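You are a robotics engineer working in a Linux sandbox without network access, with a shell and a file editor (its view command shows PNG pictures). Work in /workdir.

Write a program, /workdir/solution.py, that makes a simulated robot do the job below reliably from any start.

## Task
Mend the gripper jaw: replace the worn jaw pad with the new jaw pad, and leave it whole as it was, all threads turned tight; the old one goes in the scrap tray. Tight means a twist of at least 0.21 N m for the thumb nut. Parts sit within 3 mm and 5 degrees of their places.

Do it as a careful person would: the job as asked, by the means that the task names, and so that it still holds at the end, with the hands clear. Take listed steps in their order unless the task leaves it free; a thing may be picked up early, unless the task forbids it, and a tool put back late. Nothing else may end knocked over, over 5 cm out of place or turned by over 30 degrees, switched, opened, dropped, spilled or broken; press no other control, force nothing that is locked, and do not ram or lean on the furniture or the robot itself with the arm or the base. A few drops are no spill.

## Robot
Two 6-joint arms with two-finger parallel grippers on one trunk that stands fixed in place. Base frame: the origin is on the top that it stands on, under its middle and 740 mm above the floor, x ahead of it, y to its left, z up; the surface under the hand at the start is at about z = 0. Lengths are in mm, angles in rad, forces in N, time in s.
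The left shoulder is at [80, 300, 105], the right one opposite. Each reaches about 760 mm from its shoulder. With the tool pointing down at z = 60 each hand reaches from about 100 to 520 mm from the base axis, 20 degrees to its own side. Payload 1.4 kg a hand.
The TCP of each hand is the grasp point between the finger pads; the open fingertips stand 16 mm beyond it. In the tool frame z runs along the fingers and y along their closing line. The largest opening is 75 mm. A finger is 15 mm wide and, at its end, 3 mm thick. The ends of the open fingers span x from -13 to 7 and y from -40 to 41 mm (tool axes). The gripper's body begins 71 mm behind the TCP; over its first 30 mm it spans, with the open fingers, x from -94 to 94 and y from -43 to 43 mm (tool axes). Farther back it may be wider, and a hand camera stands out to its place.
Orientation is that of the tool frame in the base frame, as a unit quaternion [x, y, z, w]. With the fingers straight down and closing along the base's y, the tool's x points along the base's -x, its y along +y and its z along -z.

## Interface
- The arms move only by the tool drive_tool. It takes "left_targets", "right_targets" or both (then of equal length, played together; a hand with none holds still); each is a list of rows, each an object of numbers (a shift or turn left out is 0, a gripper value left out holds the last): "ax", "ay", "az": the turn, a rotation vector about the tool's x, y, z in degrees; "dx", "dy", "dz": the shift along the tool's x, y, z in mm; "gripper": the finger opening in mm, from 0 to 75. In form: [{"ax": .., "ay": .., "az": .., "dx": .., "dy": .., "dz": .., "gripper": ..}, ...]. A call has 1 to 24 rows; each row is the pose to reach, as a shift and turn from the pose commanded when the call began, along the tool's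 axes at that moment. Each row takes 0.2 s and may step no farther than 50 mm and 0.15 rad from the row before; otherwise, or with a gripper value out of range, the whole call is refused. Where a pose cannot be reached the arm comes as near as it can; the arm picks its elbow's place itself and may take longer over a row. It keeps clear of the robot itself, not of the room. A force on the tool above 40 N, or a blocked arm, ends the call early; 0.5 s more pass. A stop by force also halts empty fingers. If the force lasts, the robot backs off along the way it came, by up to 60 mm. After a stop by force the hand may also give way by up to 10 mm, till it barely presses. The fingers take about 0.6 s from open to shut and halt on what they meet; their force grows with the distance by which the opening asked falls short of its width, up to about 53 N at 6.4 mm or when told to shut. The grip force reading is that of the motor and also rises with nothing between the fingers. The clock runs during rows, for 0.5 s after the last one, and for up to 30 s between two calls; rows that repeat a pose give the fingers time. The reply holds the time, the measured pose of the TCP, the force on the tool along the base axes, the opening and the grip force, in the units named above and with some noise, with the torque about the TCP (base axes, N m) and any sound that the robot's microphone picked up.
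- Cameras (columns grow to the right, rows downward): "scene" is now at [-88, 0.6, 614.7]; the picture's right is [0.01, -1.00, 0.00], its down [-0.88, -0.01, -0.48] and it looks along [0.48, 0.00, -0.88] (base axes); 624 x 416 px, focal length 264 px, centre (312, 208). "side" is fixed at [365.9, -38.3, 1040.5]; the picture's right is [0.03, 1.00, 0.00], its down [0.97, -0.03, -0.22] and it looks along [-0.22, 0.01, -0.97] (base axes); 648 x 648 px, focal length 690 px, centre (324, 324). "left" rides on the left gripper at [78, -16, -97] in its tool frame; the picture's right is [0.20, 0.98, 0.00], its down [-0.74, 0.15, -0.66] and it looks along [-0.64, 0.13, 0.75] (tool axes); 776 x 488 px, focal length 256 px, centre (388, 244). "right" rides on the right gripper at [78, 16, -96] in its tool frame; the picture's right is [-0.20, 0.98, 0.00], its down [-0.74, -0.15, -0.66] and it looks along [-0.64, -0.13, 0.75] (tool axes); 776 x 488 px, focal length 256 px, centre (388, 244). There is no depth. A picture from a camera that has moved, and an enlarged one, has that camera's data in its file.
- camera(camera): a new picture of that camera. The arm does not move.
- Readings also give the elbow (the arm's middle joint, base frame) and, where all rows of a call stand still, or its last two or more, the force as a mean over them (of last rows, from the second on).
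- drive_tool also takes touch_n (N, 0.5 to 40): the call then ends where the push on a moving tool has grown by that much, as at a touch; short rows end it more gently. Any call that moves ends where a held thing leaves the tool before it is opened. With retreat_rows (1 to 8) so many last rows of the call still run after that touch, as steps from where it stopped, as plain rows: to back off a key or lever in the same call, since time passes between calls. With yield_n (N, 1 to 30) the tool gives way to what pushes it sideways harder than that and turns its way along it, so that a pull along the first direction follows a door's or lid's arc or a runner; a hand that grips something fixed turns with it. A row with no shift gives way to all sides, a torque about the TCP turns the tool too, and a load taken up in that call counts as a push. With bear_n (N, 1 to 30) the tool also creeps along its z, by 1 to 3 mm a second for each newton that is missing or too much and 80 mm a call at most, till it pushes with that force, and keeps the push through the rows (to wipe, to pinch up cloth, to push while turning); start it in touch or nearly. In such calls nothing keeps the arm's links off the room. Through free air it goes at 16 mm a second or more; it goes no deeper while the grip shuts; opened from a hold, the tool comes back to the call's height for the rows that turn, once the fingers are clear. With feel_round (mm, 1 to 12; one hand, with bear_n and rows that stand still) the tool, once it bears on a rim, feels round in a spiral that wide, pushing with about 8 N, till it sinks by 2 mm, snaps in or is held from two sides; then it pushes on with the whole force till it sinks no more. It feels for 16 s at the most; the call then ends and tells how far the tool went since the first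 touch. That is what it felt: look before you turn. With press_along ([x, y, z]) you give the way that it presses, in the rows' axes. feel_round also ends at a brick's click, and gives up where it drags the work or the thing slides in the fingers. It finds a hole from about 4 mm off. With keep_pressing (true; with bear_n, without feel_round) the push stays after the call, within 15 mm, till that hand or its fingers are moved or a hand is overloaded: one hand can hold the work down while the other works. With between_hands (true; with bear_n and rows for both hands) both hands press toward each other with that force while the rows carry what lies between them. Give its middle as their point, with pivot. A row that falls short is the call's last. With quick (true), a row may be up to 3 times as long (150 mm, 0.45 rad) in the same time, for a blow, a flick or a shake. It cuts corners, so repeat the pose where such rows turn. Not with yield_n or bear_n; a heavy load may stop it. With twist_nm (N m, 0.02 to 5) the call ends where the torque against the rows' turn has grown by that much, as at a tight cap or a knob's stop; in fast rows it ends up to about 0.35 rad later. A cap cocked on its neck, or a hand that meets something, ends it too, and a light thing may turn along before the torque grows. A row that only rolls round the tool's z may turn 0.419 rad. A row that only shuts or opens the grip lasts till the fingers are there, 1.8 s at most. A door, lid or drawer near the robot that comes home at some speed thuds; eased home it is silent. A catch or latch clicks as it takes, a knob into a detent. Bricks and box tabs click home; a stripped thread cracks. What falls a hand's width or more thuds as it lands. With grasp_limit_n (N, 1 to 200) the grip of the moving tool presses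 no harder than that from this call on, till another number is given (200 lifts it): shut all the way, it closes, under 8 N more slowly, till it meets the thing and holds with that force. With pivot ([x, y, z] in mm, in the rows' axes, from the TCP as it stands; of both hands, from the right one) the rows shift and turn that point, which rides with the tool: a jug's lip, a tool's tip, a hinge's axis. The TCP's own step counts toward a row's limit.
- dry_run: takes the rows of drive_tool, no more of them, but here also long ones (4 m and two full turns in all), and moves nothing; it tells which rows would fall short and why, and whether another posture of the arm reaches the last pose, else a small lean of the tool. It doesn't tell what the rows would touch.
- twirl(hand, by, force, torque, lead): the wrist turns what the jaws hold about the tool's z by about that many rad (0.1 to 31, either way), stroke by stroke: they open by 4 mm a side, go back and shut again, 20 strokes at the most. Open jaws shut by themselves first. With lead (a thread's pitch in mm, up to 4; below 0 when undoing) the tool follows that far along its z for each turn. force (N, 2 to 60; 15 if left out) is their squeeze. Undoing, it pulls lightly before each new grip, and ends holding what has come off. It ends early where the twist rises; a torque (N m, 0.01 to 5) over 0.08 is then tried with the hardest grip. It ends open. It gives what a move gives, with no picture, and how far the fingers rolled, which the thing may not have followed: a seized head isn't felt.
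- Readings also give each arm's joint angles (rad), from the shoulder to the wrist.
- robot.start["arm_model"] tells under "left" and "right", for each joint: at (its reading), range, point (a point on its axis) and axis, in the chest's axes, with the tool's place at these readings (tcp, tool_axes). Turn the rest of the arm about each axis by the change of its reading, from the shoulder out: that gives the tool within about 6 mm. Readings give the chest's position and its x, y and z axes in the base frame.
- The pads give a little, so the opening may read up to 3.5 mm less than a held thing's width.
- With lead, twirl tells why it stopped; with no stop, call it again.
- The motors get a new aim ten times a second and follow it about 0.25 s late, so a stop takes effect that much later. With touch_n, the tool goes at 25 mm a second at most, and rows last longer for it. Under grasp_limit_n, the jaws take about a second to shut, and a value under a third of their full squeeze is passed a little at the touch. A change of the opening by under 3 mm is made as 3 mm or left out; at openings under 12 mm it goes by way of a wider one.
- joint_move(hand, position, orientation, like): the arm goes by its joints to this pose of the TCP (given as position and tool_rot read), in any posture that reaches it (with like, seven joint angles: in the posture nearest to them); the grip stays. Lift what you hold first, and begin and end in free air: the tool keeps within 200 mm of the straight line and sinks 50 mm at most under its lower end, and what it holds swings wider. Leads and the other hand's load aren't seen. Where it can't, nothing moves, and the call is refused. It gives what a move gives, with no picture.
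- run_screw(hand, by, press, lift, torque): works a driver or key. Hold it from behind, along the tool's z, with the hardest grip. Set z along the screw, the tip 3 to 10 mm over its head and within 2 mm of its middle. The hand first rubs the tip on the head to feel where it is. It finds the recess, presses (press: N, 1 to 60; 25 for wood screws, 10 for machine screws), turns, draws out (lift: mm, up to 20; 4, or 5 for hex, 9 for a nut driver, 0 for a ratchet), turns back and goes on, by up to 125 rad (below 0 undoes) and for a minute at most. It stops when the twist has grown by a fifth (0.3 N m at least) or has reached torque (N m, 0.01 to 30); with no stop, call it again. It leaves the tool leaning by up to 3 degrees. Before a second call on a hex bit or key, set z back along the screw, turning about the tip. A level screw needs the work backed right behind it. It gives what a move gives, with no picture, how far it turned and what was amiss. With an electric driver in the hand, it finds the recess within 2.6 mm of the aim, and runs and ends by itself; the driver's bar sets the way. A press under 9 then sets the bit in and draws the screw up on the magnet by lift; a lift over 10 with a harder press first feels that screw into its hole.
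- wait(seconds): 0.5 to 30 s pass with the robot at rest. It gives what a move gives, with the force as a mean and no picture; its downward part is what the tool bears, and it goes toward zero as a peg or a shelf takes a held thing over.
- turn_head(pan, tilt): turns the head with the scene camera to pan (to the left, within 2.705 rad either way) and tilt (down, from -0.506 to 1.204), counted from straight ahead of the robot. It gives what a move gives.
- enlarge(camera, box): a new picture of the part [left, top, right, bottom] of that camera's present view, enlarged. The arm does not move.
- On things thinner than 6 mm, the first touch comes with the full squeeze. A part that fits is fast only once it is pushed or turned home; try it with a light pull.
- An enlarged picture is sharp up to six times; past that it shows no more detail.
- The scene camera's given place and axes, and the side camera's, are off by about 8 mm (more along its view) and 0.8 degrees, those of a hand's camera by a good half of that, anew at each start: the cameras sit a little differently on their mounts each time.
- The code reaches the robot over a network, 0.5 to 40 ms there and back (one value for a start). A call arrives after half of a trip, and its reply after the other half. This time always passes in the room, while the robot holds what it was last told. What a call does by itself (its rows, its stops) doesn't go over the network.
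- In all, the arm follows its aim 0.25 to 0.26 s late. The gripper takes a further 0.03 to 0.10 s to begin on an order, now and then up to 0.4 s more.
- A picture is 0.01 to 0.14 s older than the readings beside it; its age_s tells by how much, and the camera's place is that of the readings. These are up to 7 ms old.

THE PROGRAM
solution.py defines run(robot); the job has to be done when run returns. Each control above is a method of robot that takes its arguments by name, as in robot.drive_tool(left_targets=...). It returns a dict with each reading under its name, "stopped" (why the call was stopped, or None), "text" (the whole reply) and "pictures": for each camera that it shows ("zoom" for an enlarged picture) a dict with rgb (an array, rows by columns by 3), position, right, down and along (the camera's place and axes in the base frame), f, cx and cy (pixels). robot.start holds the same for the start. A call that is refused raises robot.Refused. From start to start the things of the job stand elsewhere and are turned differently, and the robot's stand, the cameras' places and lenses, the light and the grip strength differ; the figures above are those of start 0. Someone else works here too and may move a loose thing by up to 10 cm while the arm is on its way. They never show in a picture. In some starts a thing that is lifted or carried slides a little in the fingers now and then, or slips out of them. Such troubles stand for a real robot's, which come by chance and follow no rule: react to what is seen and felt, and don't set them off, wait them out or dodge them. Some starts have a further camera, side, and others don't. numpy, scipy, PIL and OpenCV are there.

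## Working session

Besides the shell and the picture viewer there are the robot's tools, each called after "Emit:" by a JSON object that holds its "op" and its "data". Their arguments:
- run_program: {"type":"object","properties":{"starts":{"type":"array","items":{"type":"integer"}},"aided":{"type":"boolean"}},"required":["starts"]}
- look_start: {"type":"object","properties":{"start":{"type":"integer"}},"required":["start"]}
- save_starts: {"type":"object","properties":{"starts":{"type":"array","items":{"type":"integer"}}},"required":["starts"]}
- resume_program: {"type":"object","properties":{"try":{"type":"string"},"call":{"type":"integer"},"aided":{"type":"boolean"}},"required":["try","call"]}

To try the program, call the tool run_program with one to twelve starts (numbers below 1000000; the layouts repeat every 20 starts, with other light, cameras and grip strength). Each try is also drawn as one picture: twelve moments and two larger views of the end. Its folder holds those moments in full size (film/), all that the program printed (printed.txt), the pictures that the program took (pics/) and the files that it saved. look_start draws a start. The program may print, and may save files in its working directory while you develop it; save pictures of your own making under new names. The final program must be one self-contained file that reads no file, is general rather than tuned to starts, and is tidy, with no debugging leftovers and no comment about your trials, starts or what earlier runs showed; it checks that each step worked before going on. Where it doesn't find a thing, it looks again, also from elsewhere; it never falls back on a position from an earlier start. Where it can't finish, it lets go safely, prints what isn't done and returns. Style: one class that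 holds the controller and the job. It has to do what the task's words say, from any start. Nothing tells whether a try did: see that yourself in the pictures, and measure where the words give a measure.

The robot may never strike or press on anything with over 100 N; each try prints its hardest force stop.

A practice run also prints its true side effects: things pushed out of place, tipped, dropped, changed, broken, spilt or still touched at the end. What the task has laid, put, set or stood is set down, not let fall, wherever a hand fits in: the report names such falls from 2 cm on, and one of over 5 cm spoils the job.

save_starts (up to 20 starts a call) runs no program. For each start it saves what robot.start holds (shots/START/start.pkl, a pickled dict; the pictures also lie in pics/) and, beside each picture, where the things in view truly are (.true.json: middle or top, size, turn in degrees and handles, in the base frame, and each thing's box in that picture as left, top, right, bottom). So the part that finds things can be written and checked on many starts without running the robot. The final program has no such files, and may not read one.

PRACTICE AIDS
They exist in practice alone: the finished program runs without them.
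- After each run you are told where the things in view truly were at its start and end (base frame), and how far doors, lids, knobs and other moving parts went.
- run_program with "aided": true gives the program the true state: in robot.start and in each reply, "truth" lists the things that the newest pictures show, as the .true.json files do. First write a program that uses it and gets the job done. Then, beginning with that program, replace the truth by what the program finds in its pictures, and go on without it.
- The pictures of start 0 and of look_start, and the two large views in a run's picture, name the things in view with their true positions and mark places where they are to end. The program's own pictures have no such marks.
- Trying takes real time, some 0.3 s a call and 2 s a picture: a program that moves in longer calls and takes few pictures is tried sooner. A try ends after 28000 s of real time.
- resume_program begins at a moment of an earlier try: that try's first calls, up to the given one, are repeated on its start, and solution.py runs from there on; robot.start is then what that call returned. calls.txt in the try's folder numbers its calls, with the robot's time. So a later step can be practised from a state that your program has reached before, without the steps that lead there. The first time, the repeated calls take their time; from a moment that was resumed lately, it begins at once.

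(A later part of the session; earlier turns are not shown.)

View /tmp/a.png

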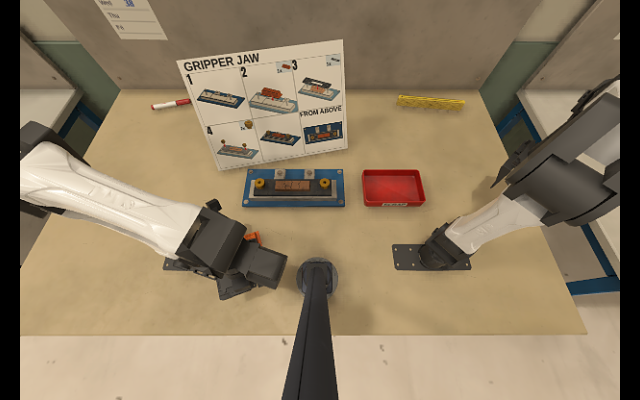

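```bash
cd /workdir/dev; ls; ls src; wc -l src/*; cat mk.sh; cat src/a_*.py src/b_*.py
```

```text
__pycache__
base0.py
bundle.py
core.py
e1.py
e2.py
e3.py
e4.py
e5.py
e6.py
e7.py
exp_base.py
feas.py
fing1.py
fing2.py
kin1.py
load.py
mk.sh
model.py
mont.py
shim.py
show.py
slides.py
spots.py
src
src_old1
state_nut0.pkl
state_nut1.pkl
state_nuts_off.pkl
state_pad_up.pkl
t1.py
t2.py
t3.py
t4.py
vf.py
vis.py
wf.py
x1.py
x10.py
x11.py
x2.py
x3.py
x4.py
x5.py
x6.py
x7.py
x8.py
x9.py
a_geometry.py
b_vision.py
c_things.py
d_control.py
e_seeing.py
f_handling.py
g_nuts.py
h_job.py
  126 src/a_geometry.py
  209 src/b_vision.py
   77 src/c_things.py
  210 src/d_control.py
  179 src/e_seeing.py
  185 src/f_handling.py
   96 src/g_nuts.py
   87 src/h_job.py
 1169 total
#!/bin/bash
# mk.sh [experiment file]: builds solution.py, with the shim if an experiment is given
cd /workdir/dev; cat src/[a-z]_*.py > core.py
if [ -n "$1" ]; then cat core.py shim.py "$1" > ../solution.py; else cp core.py ../solution.py; fi
python -m py_compile ../solution.py
"""Replaces the worn pad of a gripper jaw.

Every thing is a set of convex solids whose outlines are fitted to the pictures. The fixture is the
reference: each look at it corrects a Kalman filter of the errors in the arm's readings."""
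from itertools import product
from types import SimpleNamespace

import cv2
import numpy as np
from scipy.spatial import ConvexHull
from scipy.spatial.transform import Rotation

# Rough colours of the materials, compared as brightness, red-green and yellow-blue on a log scale.
PAINTS = dict(table=(175, 150, 110), blue=(42, 70, 97), steel=(150, 140, 125), black=(53, 50, 46),
              brass=(134, 97, 26), orange=(180, 80, 28), brown=(110, 72, 47), red=(150, 25, 20),
              finger=(42, 40, 38))
PAINT = {name: i for i, name in enumerate(PAINTS)}
OPPONENT = np.array([[1 / 3, 1 / 3, 1 / 3], [1.6, -1.6, 0], [0.8, 0.8, -1.6]], np.float32)
SHADES = np.log(np.array(list(PAINTS.values())) + 12.0) @ OPPONENT.T


def pose(position=(0, 0, 0), turn=(0, 0, 0)):
    """A 4 x 4 pose from a position and a rotation vector or matrix."""
    out = np.eye(4)
    turn = np.asarray(turn, float)
    out[:3, :3] = turn if turn.ndim == 2 else cv2.Rodrigues(turn)[0]
    out[:3, 3] = position
    return out


def inverse(a):
    return pose(-a[:3, :3].T @ a[:3, 3], a[:3, :3].T)


def carry(a, points):
    return np.asarray(points, float) @ a[:3, :3].T + a[:3, 3]


def rotvec(a):
    return Rotation.from_matrix(a[:3, :3]).as_rotvec()


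def gap(a, b):
    """The shift and turn, in base axes, that lead from pose a to pose b."""
    return np.r_[b[:3, 3] - a[:3, 3], rotvec(b[:3, :3] @ a[:3, :3].T)]


def nudge(a, step):
    return pose(a[:3, 3] + step[:3], pose(turn=step[3:])[:3, :3] @ a[:3, :3])


def raised(a, by):
    return pose((0, 0, by)) @ a


def spin(degrees):
    return pose(turn=(0, 0, np.radians(degrees)))


def heading(a):
    """The direction of a pose's x axis, seen from above, in degrees."""
    return np.degrees(np.arctan2(a[1, 0], a[0, 0]))


def tilt(a):
    return np.degrees(np.arccos(np.clip(a[2, 2], -1, 1)))


def wrap(degrees):
    return (degrees + 180) % 360 - 180


def downward(position, yaw, lean=0):
    """A tool pose with the fingers down, the camera toward yaw and the hand leaning that way."""
    return pose(position) @ spin(yaw) @ pose(turn=(np.pi, 0, 0)) @ pose(turn=(0, -np.radians(lean), 0))


def squared(offset):
    """The nearest pose in the tool's frame that lies midway between the fingers, its x along their line."""
    up = offset[:3, 2] * [1, 0, 1] / np.linalg.norm(offset[[0, 2], 2])
    across = np.array([0, np.copysign(1, offset[1, 0]), 0])
    return pose(offset[:3, 3] * [1, 0, 1], np.column_stack([across, np.cross(up, across), up]))


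def solid(points, paint, traced=True):
    """A convex solid; one that is not traced only hides what lies behind it."""
    points = np.asarray(points, float)
    hull = ConvexHull(points)
    edges = [(*sorted(set(hull.simplices[i]) & set(hull.simplices[j])), i, j)
             for i, near in enumerate(hull.neighbors) for j in near
             if i < j and hull.equations[i, :3] @ hull.equations[j, :3] < 1 - 1e-9]
    edges = np.array(edges)
    middle = (points.min(0) + points.max(0)) / 2
    return dict(points=points, planes=np.unique(hull.equations.round(7), axis=0), ends=edges[:, :2],
                faces=hull.equations[edges[:, 2:]], paint=PAINT[paint], traced=traced,
                middle=middle, radius=np.linalg.norm(points - middle, axis=1).max())


def block(x, y, z, paint, bevel=0.0, traced=True):
    """A box between the given limits, with its edges bevelled."""
    corners = np.array([(a, b, c) for a in x for b in y for c in z], float)
    if bevel:
        inward = np.sign(corners.mean(0) - corners) * bevel
        corners = np.vstack([corners + inward * keep for keep in 1 - np.eye(3)])
    return solid(corners, paint, traced)


def drum(x, y, radius, z, paint, traced=True):
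    angles = np.arange(28) * 2 * np.pi / 28
    return solid([(x + radius * np.cos(a), y + radius * np.sin(a), h) for a in angles for h in z],
                 paint, traced)


def finger_shapes(opening):
    tip = np.array([[5.4, 0, 16], [-4.5, 0, 16], [6.3, 2.5, 16.2]])
    knee = np.array([[-15.2, -0.1, 4.5], [6.3, 8, -14.8], [6, -0.2, 7.7]])
    root = np.array([[-62.6, 2.8, -49.7], [7.6, 24.2, -55], [-1.3, 2, -55]])
    shapes = [block((-100, 12), (-75, 75), (-110, -54), 'finger', traced=False)]
    for side in (1, -1):
        for points in (np.vstack([tip, knee]), np.vstack([knee, root])):
            shapes.append(solid((points + [0, opening / 2, 0]) * [1, side, 1], 'finger'))
    shapes += [block((-66, -25), (side * opening / 2 - 28, side * opening / 2 + 28), (-60, -47), 'finger',
                     traced=False) for side in (1, -1)]
    return shapes


def camera_pose(picture):
    return pose(picture['position'], rotvec(np.transpose([picture[k] for k in ('right', 'down', 'along')])))


def project(picture, points):
    """Pixels of points that are given in the camera's frame."""
    return points[..., :2] / points[..., 2:] * picture['f'] + [picture['cx'], picture['cy']]


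def shows(picture, points):
    ahead = carry(inverse(picture['pose']), points)
    pixels = project(picture, ahead)
    return (ahead[:, 2] > 0).all() and (pixels > 0).all() and (pixels < picture['rgb'].shape[1::-1]).all()


def rays(picture, pixels):
    flat = (np.asarray(pixels, float) - [picture['cx'], picture['cy']]) / picture['f']
    return np.concatenate([flat, np.ones(flat.shape[:-1] + (1,))], axis=-1)


def cast(bodies, directions):
    """Depth and paint of what each ray from the camera meets first."""
    depth = np.full(len(directions), np.inf)
    paint = np.zeros(len(directions), int)
    for shapes, at in bodies.values():
        eye = inverse(at)[:3, 3]
        along = directions @ at[:3, :3]
        unit = along / np.linalg.norm(along, axis=1, keepdims=True)
        for shape in shapes:
            to = shape['middle'] - eye
            near = np.flatnonzero(to @ to - (unit @ to) ** 2 < shape['radius'] ** 2)
            if not len(near):
                continue
            slope = along[near] @ shape['planes'][:, :3].T
            slope[slope == 0] = 1e-12
            reach = -(shape['planes'][:, :3] @ eye + shape['planes'][:, 3]) / slope
            enter = np.where(slope < 0, reach, -np.inf).max(1)
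            leave = np.where(slope > 0, reach, np.inf).min(1)
            hit = (enter < leave) & (enter > 0) & (enter < depth[near])
            depth[near[hit]], paint[near[hit]] = enter[hit], shape['paint']
    return depth, paint


def outline(picture, bodies, moving, spacing):
    """Points on the visible outlines of the moving bodies, in the camera's frame, with their outward
    normals in the picture and the colour contrast that is to be expected across them."""
    bodies = {name: (shapes, inverse(picture['pose']) @ at) for name, (shapes, at) in bodies.items()}
    found = [np.zeros((0, 6))]
    for shapes, at in (bodies[name] for name in moving):
        eye = np.append(inverse(at)[:3, 3], 1)
        for shape in shapes:
            front = shape['faces'] @ eye > 0
            ends = shape['ends'][front[:, 0] != front[:, 1]]
            if not shape['traced'] or not len(ends):
                continue
            corners = carry(at, shape['points'])
            a, b = corners[ends[:, 0]], corners[ends[:, 1]]
            length = np.linalg.norm(b - a, axis=1) * picture['f'] / np.maximum((a + b)[:, 2] / 2, 60)
            count = np.ceil(np.clip(length / spacing, 0.5, 150)).astype(int)
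            edge = np.repeat(np.arange(len(ends)), count)
            share = (np.arange(len(edge)) - np.repeat(np.cumsum(count) - count, count) + 0.5) / count[edge]
            across = np.cross(a, b)[edge]
            across *= -np.sign(across @ corners.mean(0))[:, None]
            found.append(np.column_stack([a[edge] + (b - a)[edge] * share[:, None], across[:, :2],
                                          np.full(len(edge), shape['paint'])]))
    found = np.vstack(found)
    found = found[found[:, 2] > 25]
    pixels = project(picture, found[:, :3])
    height, width = picture['rgb'].shape[:2]
    inside = ((pixels > 4) & (pixels < [width - 4, height - 4])).all(1)
    found, pixels = found[inside], pixels[inside]
    normals = found[:, 3:5] / np.linalg.norm(found[:, 3:5], axis=1, keepdims=True)
    depth, paint = (x.reshape(4, -1) for x in cast(bodies, rays(
        picture, np.vstack([pixels + k * normals for k in (-0.05, 0.05, -2.5, 2.5)]))))
    seen = ((depth[0] > found[:, 2] - 3) & (depth[1] > found[:, 2] - 0.5) & (paint[0] == found[:, 5])
            & (paint[0] != paint[1]) & (paint[2] == paint[0]) & (paint[3] == paint[1]))
    contrast = SHADES[paint[1]] - SHADES[paint[0]]
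    seen &= np.linalg.norm(contrast, axis=1) > 0.4
    return found[seen, :3], normals[seen], contrast[seen]


def profiles(picture, pixels, normals, contrast, stride, half):
    """How well each place along each normal matches its expected edge, and the edge strength."""
    blurred = picture.setdefault('blurred', {})
    if stride not in blurred:
        blurred[stride] = cv2.GaussianBlur(picture['rgb'].astype(np.float32), (0, 0), 0.65 * stride)
    steps = np.arange(-half - 2, half + 3) * stride
    lines = pixels[:, None] + steps[None, :, None] * normals[:, None] - 0.5
    sideways = (normals[:, ::-1] * [1, -1])[:, None] * 1.3 * stride
    colour = sum(cv2.remap(blurred[stride], (lines + k * sideways).astype(np.float32), None, cv2.INTER_LINEAR,
                           borderMode=cv2.BORDER_REPLICATE) for k in (-1, 0, 1)) / 3
    shade = np.log(colour + 12) @ OPPONENT.T
    jump = shade[:, 4:] - shade[:, :-4]
    size = np.linalg.norm(contrast, axis=1)[:, None]
    along = np.einsum('nsc,nc->ns', jump, contrast) / size
    agreement = np.clip(along / (np.linalg.norm(jump, axis=2) + 0.03), 0, 1)
    match = np.clip(along / (0.6 * size), 0, 1) * agreement ** 2
    strength = np.linalg.norm(colour[:, 3:-1] - colour[:, 1:-3], axis=2)
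    return match, strength


def coarse_step(slope, match, spread, state, sigma):
    """The motion, sought by sampling, that puts most outline points on matching edges."""
    random = np.random.default_rng(0)
    pick = slice(None, None, 1 + len(slope) // 350)
    slope, match = slope[pick], np.ascontiguousarray(match[pick], np.float32)
    mean, scatter = np.zeros(6), np.diag(spread ** 2) * 1.5
    for blur in (4, 3, 2.2, 1.6, 1.2, 1, 0.8):
        wide = cv2.GaussianBlur(cv2.dilate(match, np.ones((1, 2 * int(blur / 2) + 1))), (21, 1), blur)
        wide[:, [0, -1]] = 0
        tries = random.multivariate_normal(mean, scatter, 1200, method='cholesky')
        places = np.clip(tries @ slope.T + 40.5, 0, 80).astype(int)
        score = wide[np.arange(len(slope)), places].mean(1) - 0.002 * (((state + tries) / sigma) ** 2).sum(1)
        best = tries[np.argsort(score)[-40:]]
        mean, scatter = best.mean(0), 1.6 * np.cov(best.T) + np.diag(spread ** 2) * 1e-4
    return mean


def fine_step(slope, match, strength, state, sigma):
    """A robust least-squares step onto the nearest edges, the share of points that then lie on one,
    and the step's covariance."""
    index = np.arange(len(slope))
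    peak = (strength[:, 1:-1] >= strength[:, :-2]) & (strength[:, 1:-1] > strength[:, 2:])
    worth = peak * match[:, 1:-1] * np.sqrt(strength[:, 1:-1]) * np.exp(-np.arange(-5, 6) ** 2 / 40)
    at = worth.argmax(1) + 1
    before, top, after = (strength[index, at + k] for k in (-1, 0, 1))
    offset = at - 6 + np.clip(0.5 * (before - after) / np.minimum(before - 2 * top + after, -1e-6), -1, 1)
    trust = np.where((worth.max(1) > 0) & (match[index, at] > 0.15), np.minimum(2 * match[index, at], 1), 0)
    step = np.zeros(6)
    for scale in (3, 2, 1.5, 1, 1):
        weight = trust / (1 + ((offset - slope @ step) / scale) ** 2) / 9
        normal = slope.T @ (slope * weight[:, None]) + np.diag(sigma ** -2)
        step = np.linalg.solve(normal, slope.T @ (weight * offset) - state / sigma ** 2)
    found = (trust > 0) & (np.abs(offset - slope @ step) < 2)
    return step, found.sum() / max(len(found), 60), np.linalg.inv(normal)


def fit(pictures, bodies, moving, frame, sigma):
    """Moves some bodies as one until their outlines lie on the pictures' edges.

    The motion is sought along and about the axes of frame, with the given standard deviations. Returns
    the motion, the share of the outline that was found in the pictures, and the motion's covariance."""
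    sigma = np.asarray(sigma, float)
    state, spread = np.zeros(6), sigma
    motion, share, doubt = np.eye(4), 0.0, np.diag(sigma ** 2)
    for coarse in (True, True, False, False, False):
        moved = {name: (shapes, motion @ at if name in moving else at) for name, (shapes, at) in bodies.items()}
        rows = []
        for picture in pictures:
            points, normals, contrast = outline(picture, moved, moving, 8 if coarse else 5)
            if len(points) < 4:
                continue
            axes = inverse(picture['pose']) @ frame @ pose(state[:3])
            pull = np.column_stack([normals, -(normals * points[:, :2]).sum(1) / points[:, 2]])
            pull *= picture['f'] / points[:, 2:]
            slope = np.hstack([pull @ axes[:3, :3], np.cross(points - axes[:3, 3], pull) @ axes[:3, :3]])
            span = 3 * np.percentile(np.linalg.norm(slope * spread, axis=1), 80)
            stride, half = (int(np.clip(np.ceil(span / 40), 1, 8)), 40) if coarse else (1, 6)
            rows.append((slope / stride, *profiles(picture, project(picture, points), normals, contrast,
                                                   stride, half)))
        if not rows:
            return np.eye(4), 0.0, np.diag(sigma ** 2)
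        slope, match, strength = (np.vstack(part) for part in zip(*rows))
        if coarse:
            step, spread = coarse_step(slope, match, spread, state, sigma), spread * 0.35
        else:
            step, share, doubt = fine_step(slope, match, strength, state, sigma)
        state = state + step
        motion = frame @ pose(state[:3], state[3:]) @ inverse(frame)
    return motion, share, doubt


def top_view(picture, height):
    """The work area seen from above, as if all of it lay at this height: its points and their paints."""
    x, y = np.meshgrid(np.arange(-60, 520, GRID), np.arange(-600, 600, GRID), indexing='ij')
    points = np.dstack([x, y, np.full(x.shape, height)])
    ahead = carry(inverse(picture['pose']), points)
    ahead[..., 2] = np.maximum(ahead[..., 2], 1)
    pixels = (project(picture, ahead) - 0.5).astype(np.float32)
    seen = ((pixels >= 0) & (pixels <= np.array(picture['rgb'].shape[1::-1]) - 1)).all(2)
    shade = np.log(cv2.remap(picture['rgb'], pixels, None, cv2.INTER_LINEAR) + 12.0) @ OPPONENT.T
    table = seen & (np.linalg.norm(shade - SHADES[PAINT['table']], axis=2) < 0.7)
    if table.sum() > 500:
        shade += SHADES[PAINT['table']] - np.median(shade[table], axis=0)
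    distance = np.linalg.norm((shade[:, :, None] - SHADES[:-1]) * [0.6, 1, 1], axis=3)
    return points, np.where(seen, distance.argmin(2), -1)


def candidates(picture, paint, size, height, allowed, count):
    """The level poses at which a patch of this paint and size best stands out from its surroundings."""
    points, paints = top_view(picture, height)
    mask = (paints == PAINT[paint]).astype(np.float32)
    reach = int(np.hypot(*size) / 2 / GRID) + 8
    u, v = np.mgrid[-reach:reach + 1, -reach:reach + 1] * GRID
    yaws = np.arange(0, 180, 180 if size[0] == size[1] else 6)
    scores = []
    for c, s in zip(np.cos(np.radians(yaws)), np.sin(np.radians(yaws))):
        beyond = np.maximum(np.abs(c * u + s * v) - size[0] / 2, np.abs(c * v - s * u) - size[1] / 2)
        inside, around = beyond < 0, (beyond > 4) & (beyond < 16)
        scores.append(cv2.filter2D(mask, -1, (inside / inside.sum() - around / around.sum()).astype(np.float32)))
    score, best = np.max(scores, axis=0) * allowed(points), np.argmax(scores, axis=0)
    found = []
    while len(found) < count and score.max() > 0.15:
        peak = np.unravel_index(score.argmax(), score.shape)
        found.append(pose((*points[peak][:2], 0)) @ spin(yaws[best[peak]]))
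        score[np.linalg.norm(points - points[peak], axis=2) < max(size) * 0.8] = 0
    return found
```

```bash
cd /workdir/dev; cat src/c_*.py src/d_*.py
```

```text
def pad_shapes(paint, width=30.0, sunk=False):
    """The solids of a rubber pad. It gets narrower in a grip, and a pocket hides its flange's sides."""
    k = width / 30
    body = [(k * x * side, y * end, z) for x, y, z in ((15, 49, 4), (15, 49, 20), (13.8, 48.6, 24.5))
            for side in (1, -1) for end in (1, -1)]
    return [block((-22 * k, 22 * k), (-56, 56), (3.7 * sunk, 4), paint), solid(body, paint),
            block((-13 * k, 13 * k), (-46.5, 46.5), (24.5, 26), paint)]


def ring(outer, inner, z, paint):
    """Four blocks round an opening; outer and inner are half sizes."""
    return [shape for k in (1, -1) for shape in (
        block((-outer[0], outer[0]), (k * inner[1], k * outer[1]), z, paint),
        block((k * inner[0], k * outer[0]), (-inner[1], inner[1]), z, paint))]


def tray_shapes():
    rim = np.vstack([drum(x, y, 9, (0, 35), 'red')['points'] for x in (-46, 46) for y in (-76, 76)])
    walls = [rim[k * rim[:, axis] > limit] for axis, limit in ((0, 51), (1, 81)) for k in (1, -1)]
    corners = [rim[(j * rim[:, 0] > 49) & (k * rim[:, 1] > 79)] for j in (1, -1) for k in (1, -1)]
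    return [solid(points, 'red') for points in walls + corners + [rim * [1, 1, TRAY_FLOOR / 35]]]


def thing(shapes, paint, size, level, hold=0, width=0, opening=0, squeeze=0, rim=0, play=(0, 0)):
    """A kind of thing: its solids (origin under its middle, length along y); the size and height of the
    patch that it shows from above; the height, width, opening and force for a grip; how far above its
    seat it meets a rim, and how far beside and above that seat it still counts as home."""
    return SimpleNamespace(shapes=shapes, paint=paint, size=size, level=level, hold=hold, width=width,
                           opening=opening, squeeze=squeeze, rim=rim, play=play,
                           points=np.vstack([shape['points'] for shape in shapes]))


def pad(paint):
    return thing(pad_shapes(paint), paint, (44, 112), 12,
                 hold=22.5, width=28.8, opening=42, squeeze=35, rim=4, play=(1.9, 3.3))


STUD = {'left': 90, 'right': -90}
STUD_TOP, POCKET_FLOOR, BODY_TOP, FRAME_TOP, TRAY_FLOOR, PITCH = 55, 29, 33, 43, 4, 1.25
FULL_GRIP = 200
NUT = thing([drum(0, 0, 14, (11, 24), 'brass'), drum(0, 0, 7.6, (0, 11), 'brass')],
            'brass', (26, 26), 18, hold=20, width=27, opening=46, squeeze=FULL_GRIP, rim=12, play=(3, 9.5))
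THINGS = {
    'fixture': thing([block((-45, 85), (-150, 150), (0, 10), 'blue', 1.8),
                      block((-30, 30), (-125, 125), (10, POCKET_FLOOR), 'steel')]
                     + ring((29.8, 124.8), (23, 57), (POCKET_FLOOR, BODY_TOP - 0.2), 'steel')
                     + [block((30, 76), (y - 16, y + 16), (10, 23), 'steel', 2.7) for y in (45, -45)]
                     + [drum(0, y, 3.9, (BODY_TOP, 54.5), 'steel') for y in STUD.values()],
                     'blue', (130, 300), 10),
    'tray': thing(tray_shapes(), 'red', (110, 170), 18),
    'frame': thing(ring((26, 110), (16, 50), (0, 10), 'black'), 'black', (52, 220), 8,
                   hold=19, width=51.6, opening=70, squeeze=FULL_GRIP, rim=22, play=(3, 5)),
    'worn pad': pad('brown'), 'new pad': pad('orange'),
    'left nut': NUT, 'right nut': NUT}
SEATS = {'worn pad': (0, 0, POCKET_FLOOR), 'new pad': (0, 0, POCKET_FLOOR), 'frame': (0, 0, BODY_TOP),
         'left nut': (0, STUD['left'], FRAME_TOP), 'right nut': (0, STUD['right'], FRAME_TOP)}

HANDS = ('left', 'right')
JOINTS = [0, 1, 3, 4, 5, 6]
# Errors of an arm's readings: six joint offsets, two sags, the base's place, and play at the tool.
PLAY = np.array([0.7, 0.7, 0.7, 0.005, 0.005, 0.005])
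ERROR = np.r_[0, -0.025, 0, 0, 0, 0, 0.025, 0.015, np.zeros(9)]
ERROR_SIGMA = np.r_[0.02, 0.015, 0.02, 0.025, 0.04, 0.06, 0.008, 0.008, 14, 12, 3, PLAY]
# Balls (x, y, z, radius) in the tool's frame that cover the hand.
HAND_BALLS = np.array([[0, 0, 0, 42], [75, 0, -100, 45], [-44, 0, -85, 62], [-44, 0, -170, 50]])
GRID = 3.0
CRUISE = 98
SWEEP = 97
THREAD_START = 49.7
TIGHT, FIRM = 0.21, 0.35
CLEARANCE = 14
# How far a thing may be from where it is thought to be: shifts and turns in its own axes.
SEATED = (1.5, 1.5, 0.4, 0.004, 0.004, 0.015)
NEAR = (4, 4, 2, 0.015, 0.015, 0.04)
WIDE = (8, 8, 4, 0.03, 0.03, 0.06)


class Mender:
    def __init__(self, robot):
        self.robot = robot
        self.now = robot.start
        self.arms = robot.start['arm_model']
        self.chest = pose(robot.start['chest position'], np.transpose(robot.start['chest axes']))
        self.mount = {hand: inverse(self.read(hand)) @ camera_pose(robot.start['pictures'][hand])
                      for hand in HANDS}
        self.head_error = np.eye(4)
        self.error = {hand: ERROR for hand in HANDS}
        self.doubt = {hand: np.diag(ERROR_SIGMA ** 2) for hand in HANDS}
        self.lying = {}
        self.held = {}
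        self.active = None

    # ---- The arms

    def call(self, control, **arguments):
        reply = getattr(self.robot, control)(**arguments)
        if 'left_position' in reply:
            self.now = reply
        return reply

    def read(self, hand):
        return pose(self.now[hand + '_position'], Rotation.from_quat(self.now[hand + '_tool_rot']).as_matrix())

    def joints(self, hand):
        return np.array(self.now[hand + '_joint angles'])[JOINTS]

    def width(self, hand):
        return self.now[hand + '_gripper_width']

    def base(self, hand):
        return carry(self.chest, self.arms[hand]['point'][0])[:2]

    def bearing(self, hand, point):
        """The direction from the arm's base to a point, in degrees."""
        x, y = point[:2] - self.base(hand)
        return np.degrees(np.arctan2(y, x))

    def chain(self, hand, joints):
        """The tool's pose as it reads at these joint angles, its Jacobian, and how the errors move it."""
        arm, at, points, axes = self.arms[hand], self.chest, [], []
        for index, angle in zip(JOINTS, joints):
            axis = np.array(arm['axis'][index]) / np.linalg.norm(arm['axis'][index])
            point = np.array(arm['point'][index])
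            points.append(carry(at, point))
            axes.append(at[:3, :3] @ axis)
            at = at @ pose(point, axis * (angle - arm['at'][index])) @ pose(-point)
        at = at @ pose(arm['tcp'], rotvec(np.transpose(arm['tool_axes'])))
        points, axes = np.array(points), np.array(axes)
        jacobian = np.vstack([np.cross(axes, at[:3, 3] - points).T, axes.T])
        load = (np.cross((points[4] + at[:3, 3]) / 2 - points, [0, 0, -1]) * axes).sum(1) / 300
        return at, jacobian, np.hstack([jacobian, (jacobian * load)[:, 1:3], np.eye(6)[:, :3], np.eye(6)])

    def tool(self, hand):
        """Where the tool truly is."""
        return nudge(self.read(hand), self.chain(hand, self.joints(hand))[2] @ self.error[hand])

    def solve(self, hand, goal, joints):
        """The joint angles that bring the tool to goal, the readings' error there, and the miss."""
        weight = np.array([1, 1, 1, 200, 200, 200])
        for _ in range(25):
            at, jacobian, effect = self.chain(hand, joints)
            miss = gap(nudge(at, effect @ self.error[hand]), goal) * weight
            if np.linalg.norm(miss) < 0.05:
                break
            slope = jacobian * weight[:, None]
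            step = np.linalg.solve(slope.T @ slope + 25 * np.eye(6), slope.T @ miss)
            joints = joints + step / max(1, np.abs(step).max() / 0.4)
        return joints, effect @ self.error[hand], np.linalg.norm(miss)

    def ease(self, hand, goal):
        """How far a pose stays from the joints' limits and from the robot's posts; below 0 it is barred."""
        arm, bearing = self.arms[hand], self.bearing(hand, carry(goal, HAND_BALLS[3, :3]))
        roll = wrap(heading(goal) - bearing - 180)
        seed = np.array([np.radians(bearing) * np.sign(arm['axis'][0][2]), 0.3, 1.7, 1.1, np.pi / 2,
                         np.radians(roll) * np.sign(arm['axis'][6][2])])
        if abs(roll) > 135:
            return -1.0
        joints, _, miss = self.solve(hand, goal, seed)
        low, high = np.array(arm['range'])[JOINTS].T
        balls = carry(goal, HAND_BALLS[:, :3])[:, :2]
        posts = [np.linalg.norm(balls - post, axis=1) - HAND_BALLS[:, 3] - radius
                 for post, radius in (((0, 0), 35), (self.base(hand), 45))]
        return -1.0 if miss > 1 else min((joints - low).min(), (high - joints).min(), np.min(posts) / 150)

    def rows(self, hand, steps, control='drive_tool', **options):
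        """Drives by poses that are given in the frame of the present command."""
        opening = {'gripper': options.pop('gripper')} if 'gripper' in options else {}
        rows, turn = [], np.zeros(3)
        for step in steps:
            short = rotvec(step)
            long = short * (1 - 2 * np.pi / max(np.linalg.norm(short), 0.1))
            turn = min(short, long, key=lambda option: np.linalg.norm(option - turn))
            rows.append(dict(zip(('dx', 'dy', 'dz', 'ax', 'ay', 'az'),
                                 np.r_[step[:3, 3], np.degrees(turn)].tolist()), **opening))
        return self.call(control, **{hand + '_targets': rows}, **options)

    def steps(self, hand, path):
        """Turns poses of the true tool into steps from the present command."""
        joints, back = self.joints(hand), inverse(self.read(hand))
        for goal in path:
            joints, error, _ = self.solve(hand, goal, joints)
            yield back @ nudge(goal, -error)

    def follow(self, hand, path, **options):
        """Leads the true tool through these poses; returns why it stopped early, if it did."""
        while path:
            steps, reached = [np.eye(4)], 0
            for goal in self.steps(hand, path[:24]):
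                start, step = steps[-1], gap(steps[-1], goal)
                parts = int(np.ceil(max(np.linalg.norm(step[:3]) / 45, np.linalg.norm(step[3:]) / 0.149, 1)))
                if len(steps) + parts > 25 and reached:
                    break
                steps += [nudge(start, step * (k + 1) / parts) for k in range(parts)]
                reached += 1
            reply, path = self.rows(hand, steps[1:25], **options), path[reached:]
            if reply['stopped'] or 'out of reach' in reply['text']:
                return reply['stopped'] or 'out of reach'
        return None

    def reaches(self, hand, goal, margin):
        """Asks the robot whether the hand, as far open as it is, can come down to a pose and all round it."""
        path = self.route(hand, raised(goal, 45))
        path = path[::1 + len(path) // 14] + [raised(goal, 45)]
        path += [pose((x * margin, y * margin, z)) @ goal
                 for z in (20, -2) for x, y in ((1, 0), (0, 1), (-1, 0), (0, -1))]
        return 'fall short' not in self.rows(hand, self.steps(hand, path), 'dry_run')['text']

    def line(self, hand, goal, stride=25, **options):
        start = self.tool(hand)
        step = gap(start, goal)
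        count = int(np.ceil(max(np.linalg.norm(step[:3]) / stride, np.linalg.norm(step[3:]) / 0.12, 1)))
        return self.follow(hand, [nudge(start, step * (k + 1) / count) for k in range(count)], **options)

    def settle(self, hand, goal, within, tries=4, **options):
        """Goes to a pose, and corrects what friction leaves over; tells whether nothing was in the way."""
        for _ in range(tries):
            tool = self.tool(hand)
            miss = gap(tool, goal)
            shift, turn = np.linalg.norm(miss[:3] * [1, 1, 0.6]), np.degrees(np.linalg.norm(miss[3:]))
            if shift < within and turn < within:
                break
            if self.line(hand, nudge(tool, miss * np.repeat([0.7 if shift < 4 else 1, turn > 0.8], 3)), **options):
                return False
        return True

    def rise(self, hand, height, **options):
        for _ in range(3):
            start = self.tool(hand)
            if start[2, 3] > height - 3 or self.line(hand, raised(start, height - start[2, 3]), **options):
                break

    def route(self, hand, goal):
        """A way over everything to a pose: straight, but round the arm's base and within the roll's range."""
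        height = max(self.carrying_height(hand), goal[2, 3])
        start, base = self.tool(hand), self.base(hand)
        ends = []
        for at in (start, goal):
            wrist, tip = self.bearing(hand, carry(at, HAND_BALLS[3, :3])), self.bearing(hand, at[:3, 3])
            roll = wrap(heading(at) - wrist - 180) + wrap(wrist - tip)
            ends.append(np.r_[at[:2, 3], np.linalg.norm(at[:2, 3] - base), roll,
                              rotvec(inverse(downward(at[:3, 3], heading(at))) @ at)])
        swing = abs(self.bearing(hand, start[:3, 3]) - self.bearing(hand, goal[:3, 3]))
        step = ends[1] - ends[0]
        count = int(np.ceil(max(np.linalg.norm(step[:2]) / 28, (swing + abs(step[3])) / 7.5, 2)))
        path = []
        for share in np.arange(1, count + 1) / count:
            now = ends[0] + step * share
            out = now[:2] - base
            point = base + out * max(1, min(now[2], 230) / np.linalg.norm(out))
            path.append(downward((*point, height), self.bearing(hand, point) + 180 + now[3]) @ pose(turn=now[4:]))
        return path + ([goal] if abs(goal[2, 3] - height) > 2 else [])

    def cruise(self, hand, goal, **options):
        self.rise(hand, self.carrying_height(hand))
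        return self.follow(hand, self.route(hand, goal), **options)

    def carrying_height(self, hand):
        if hand not in self.held:
            return CRUISE
        lowest = self.corners(self.held[hand][0])[:, 2].min()
        return STUD_TOP + CLEARANCE + self.tool(hand)[2, 3] - lowest

    def use(self, hand):
        """Clears the other hand out of the way."""
        if self.active not in (None, hand):
            self.rest(self.active)
        self.active = hand

    def rest(self, hand, bearing=50):
        bearing *= np.sign(self.base(hand)[1])
        point = carry(pose((*self.base(hand), 0)) @ spin(bearing), (215, 0, 115))
        self.cruise(hand, downward(point, bearing + 180))
        self.active = None

    def grip(self, hand, opening, force=FULL_GRIP):
        self.rows(hand, [np.eye(4)], gripper=opening, grasp_limit_n=force)

    def press(self, hand, force, **options):
        self.rows(hand, [np.eye(4)] * 6, bear_n=force, press_along=(-self.tool(hand)[2, :3]).tolist(), **options)

    def unload(self, hand):
        """Gives way to the force on the tool, so that the hand does not jump when it opens."""
        for _ in range(2):
            force = np.array(self.now[hand + '_force'])
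            if np.linalg.norm(force) > 5:
                self.line(hand, pose(force * min(0.7, 12 / np.linalg.norm(force))) @ self.tool(hand))
```

```bash
cd /workdir/dev; cat src/e_*.py
```

```text
    # ---- Seeing

    def place(self, name):
        """Where a thing is, lying or held."""
        if name in self.lying:
            return self.lying[name]
        return next(self.holding(hand) for hand in self.held if self.held[hand][0] == name)

    def corners(self, name):
        return carry(self.place(name), THINGS[name].points)

    def seat(self, name):
        return self.lying['fixture'] @ pose(SEATS[name])

    def solids(self, name, at):
        if 'pad' not in name:
            return THINGS[name].shapes
        squeezed = [self.width(hand) + 0.25 for hand in self.held if self.held[hand][0] == name]
        return pad_shapes(THINGS[name].paint, np.clip(min(squeezed + [30]), 28.5, 30), self.is_home(name, at))

    def bodies(self):
        names = list(self.lying) + [name for name, _ in self.held.values()]
        bodies = {name: (self.solids(name, self.place(name)), self.place(name)) for name in names}
        return {**bodies, **{hand: (finger_shapes(self.width(hand)), self.tool(hand)) for hand in HANDS}}

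    def place_camera(self, camera, pictures):
        for picture in pictures:
            picture['pose'] = (self.tool(camera) @ self.mount[camera] if camera in HANDS
                               else self.head_error @ camera_pose(picture))
        return pictures

    def snap(self, camera):
        return self.place_camera(camera, [dict(self.call('camera', camera=camera)['pictures'][camera])])[0]

    def zoom(self, camera, whole, points):
        """An enlarged picture of the part of a view that holds these points."""
        ahead = carry(inverse(whole['pose']), points)
        ahead[:, 2] = np.maximum(ahead[:, 2], 20)
        size = np.array(whole['rgb'].shape[1::-1])
        pixels = np.clip(project(whole, ahead), 0, size)
        half = size / 2 * np.clip(((np.ptp(pixels, axis=0) + 24) / size).max(), 1 / 6, 0.7)
        middle = np.clip((pixels.min(0) + pixels.max(0)) / 2, half, size - half)
        box = np.r_[middle - half, middle + half].round().astype(int).tolist()
        return dict(self.call('enlarge', camera=camera, box=box)['pictures']['zoom'], pose=whole['pose'])

    def calibrate(self, hand):
        """Finds how the camera sits on the hand, from the outline of the fingers."""
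        for bearing in (50, 70, 30):
            self.rest(hand, bearing)
            whole, tool = self.snap(hand), self.tool(hand)
            fingers = finger_shapes(self.width(hand))
            close = self.zoom(hand, whole, carry(tool, np.vstack([shape['points'] for shape in fingers[1:5:2]])))
            motion, share, _ = fit([whole, close], {hand: (fingers, tool)}, [hand], whole['pose'],
                                   (5, 5, 5, 0.005, 0.005, 0.005))
            if share > 0.8:
                self.mount[hand] = inverse(motion @ tool) @ whole['pose']
                return
        raise RuntimeError(f'the {hand} camera does not show its fingers clearly')

    def register(self, camera, pictures):
        """Corrects the camera's place by where its pictures show the fixture."""
        if camera not in HANDS:
            eye = pictures[0]['pose']
            motion, share, _ = fit(pictures, self.bodies(), ['fixture'], eye, (6, 6, 10, 0.008, 0.008, 0.012))
            if share > 0.5:
                self.head_error = inverse(motion) @ self.head_error
            self.place_camera(camera, pictures)
            return share > 0.5
        tool, effect = self.tool(camera), self.chain(camera, self.joints(camera))[2]
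        doubt = self.doubt[camera] + np.diag(np.r_[np.zeros(11), PLAY ** 2])
        expected = effect @ doubt @ effect.T
        for leeway in (2, 4):
            motion, share, noise = fit(pictures, self.bodies(), ['fixture'], pose(tool[:3, 3]),
                                       leeway * np.sqrt(np.diag(expected)))
            if share > 0.68:
                gain = doubt @ effect.T @ np.linalg.inv(expected + noise)
                self.error[camera] = self.error[camera] + gain @ gap(tool, inverse(motion) @ tool)
                self.doubt[camera] = doubt - gain @ effect @ doubt
                self.place_camera(camera, pictures)
                break
        return share > 0.68

    def look(self, camera, name):
        """A whole and an enlarged picture of a thing, placed by the fixture as far as it shows."""
        whole = self.snap(camera)
        pictures = [whole, self.zoom(camera, whole, self.corners(name))]
        self.register(camera, pictures)
        return pictures

    def match(self, name, pictures, guesses):
        """Fits a thing from one guess of pose and leeway after another; returns the best share and pose."""
        fits = []
        for at, sigma in guesses:
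            motion, share, _ = fit(pictures, {**self.bodies(), name: (self.solids(name, at), at)}, [name], at, sigma)
            fits.append((share, motion @ at))
            if share > 0.8:
                break
        return max(fits, key=lambda option: option[0])

    def refit(self, name, pictures, sigma=NEAR, least=0.55):
        """Measures anew where a lying thing is; tells whether it was seen there."""
        share, at = self.match(name, pictures, [(self.lying[name], sigma)])
        if share > least:
            self.lying[name] = at
        return share > least

    def search(self, name, camera):
        """Seeks a thing where it was, and then in all that a camera shows of the work area."""
        kind, whole = THINGS[name], self.snap(camera)
        middle = pose(-(kind.points.min(0) + kind.points.max(0)) / 2 * [1, 1, 0])
        guesses = [self.lying[name]] if name in self.lying else []
        guesses += [at @ spin(180 * (at[0, 0] < 0)) @ middle for at in candidates(
            whole, kind.paint, kind.size, kind.level, lambda points: self.may_hold(points, name), 3)]
        best = 0.55
        for at in guesses:
            if best < 0.8 and shows(whole, carry(at, kind.points)):
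                pictures = [self.zoom(camera, whole, carry(at, kind.points))]
                for sigma in ((9, 9, 10 if name == 'fixture' else 4, 0.015, 0.015, 0.08), NEAR):
                    share, at = self.match(name, pictures, [(at, sigma)])
                if share > best:
                    best, self.lying[name] = share, at
        return best > 0.55

    def may_hold(self, points, name):
        """Which points may belong to a thing: those before the leaflet, and not on the thing's twin."""
        if 'fixture' not in self.lying:
            return points[..., 0] < 400
        x, y, _ = np.moveaxis(carry(inverse(self.lying['fixture']), points), -1, 0)
        allowed = (x < 100) | (np.abs(y) > 200)
        for other, at in self.lying.items():
            if other != name and THINGS[other] is THINGS[name]:
                allowed &= np.linalg.norm((points - at[:3, 3])[..., :2], axis=-1) > 25 + at[2, 3] * 0.8
        return allowed

    def find(self, name):
        """Looks for a thing from the head and from the hands, with the arms in different places."""
        for bearing in (None, 50, 85, 0):
            for hand in HANDS:
                if bearing is not None and hand not in self.held:
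                    self.rest(hand, bearing)
            if any(self.search(name, camera) for camera in ('scene', *HANDS)):
                return
        raise RuntimeError(f'the {name} was not found')

    def review(self):
        """Sees whether someone has moved one of the things on the table."""
        for name in list(self.lying):
            if name != 'fixture' and self.in_place(name, 'table'):
                self.search(name, 'scene')

    def anchor(self):
        """Looks at the fixture from each hand; an offset that both arms share is one of the fixture's place."""
        for hand in HANDS:
            for roll in (SWEEP, -SWEEP):
                self.cruise(hand, self.on_stud(hand, CRUISE - NUT.hold, roll), gripper=NUT.opening)
                self.look(hand, 'fixture')
            self.rest(hand)
        shared = np.zeros(len(ERROR))
        shared[8:10] = np.mean([self.error[hand][8:10] for hand in HANDS], axis=0)
        self.error = {hand: error - shared for hand, error in self.error.items()}
        self.lying = {name: pose(-shared[8:11]) @ at for name, at in self.lying.items()}
        self.head_error = pose(-shared[8:11]) @ self.head_error

    def survey(self):
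        for hand in HANDS:
            tool = self.tool(hand)
            self.line(hand, pose((270, tool[1, 3], 115), tool[:3, :3]))
        for hand in HANDS:
            self.calibrate(hand)
        self.call('turn_head', pan=0, tilt=1.1)
        self.find('fixture')
        seen = self.lying['fixture']
        self.lying['fixture'] = pose(seen[:3, 3] * [1, 1, 0]) @ spin(heading(seen))
        self.lying.update({name: self.seat(name) for name in SEATS if name != 'new pad'})
        self.look('scene', 'fixture')
        self.anchor()
        self.find('tray')
        self.find('new pad')
```

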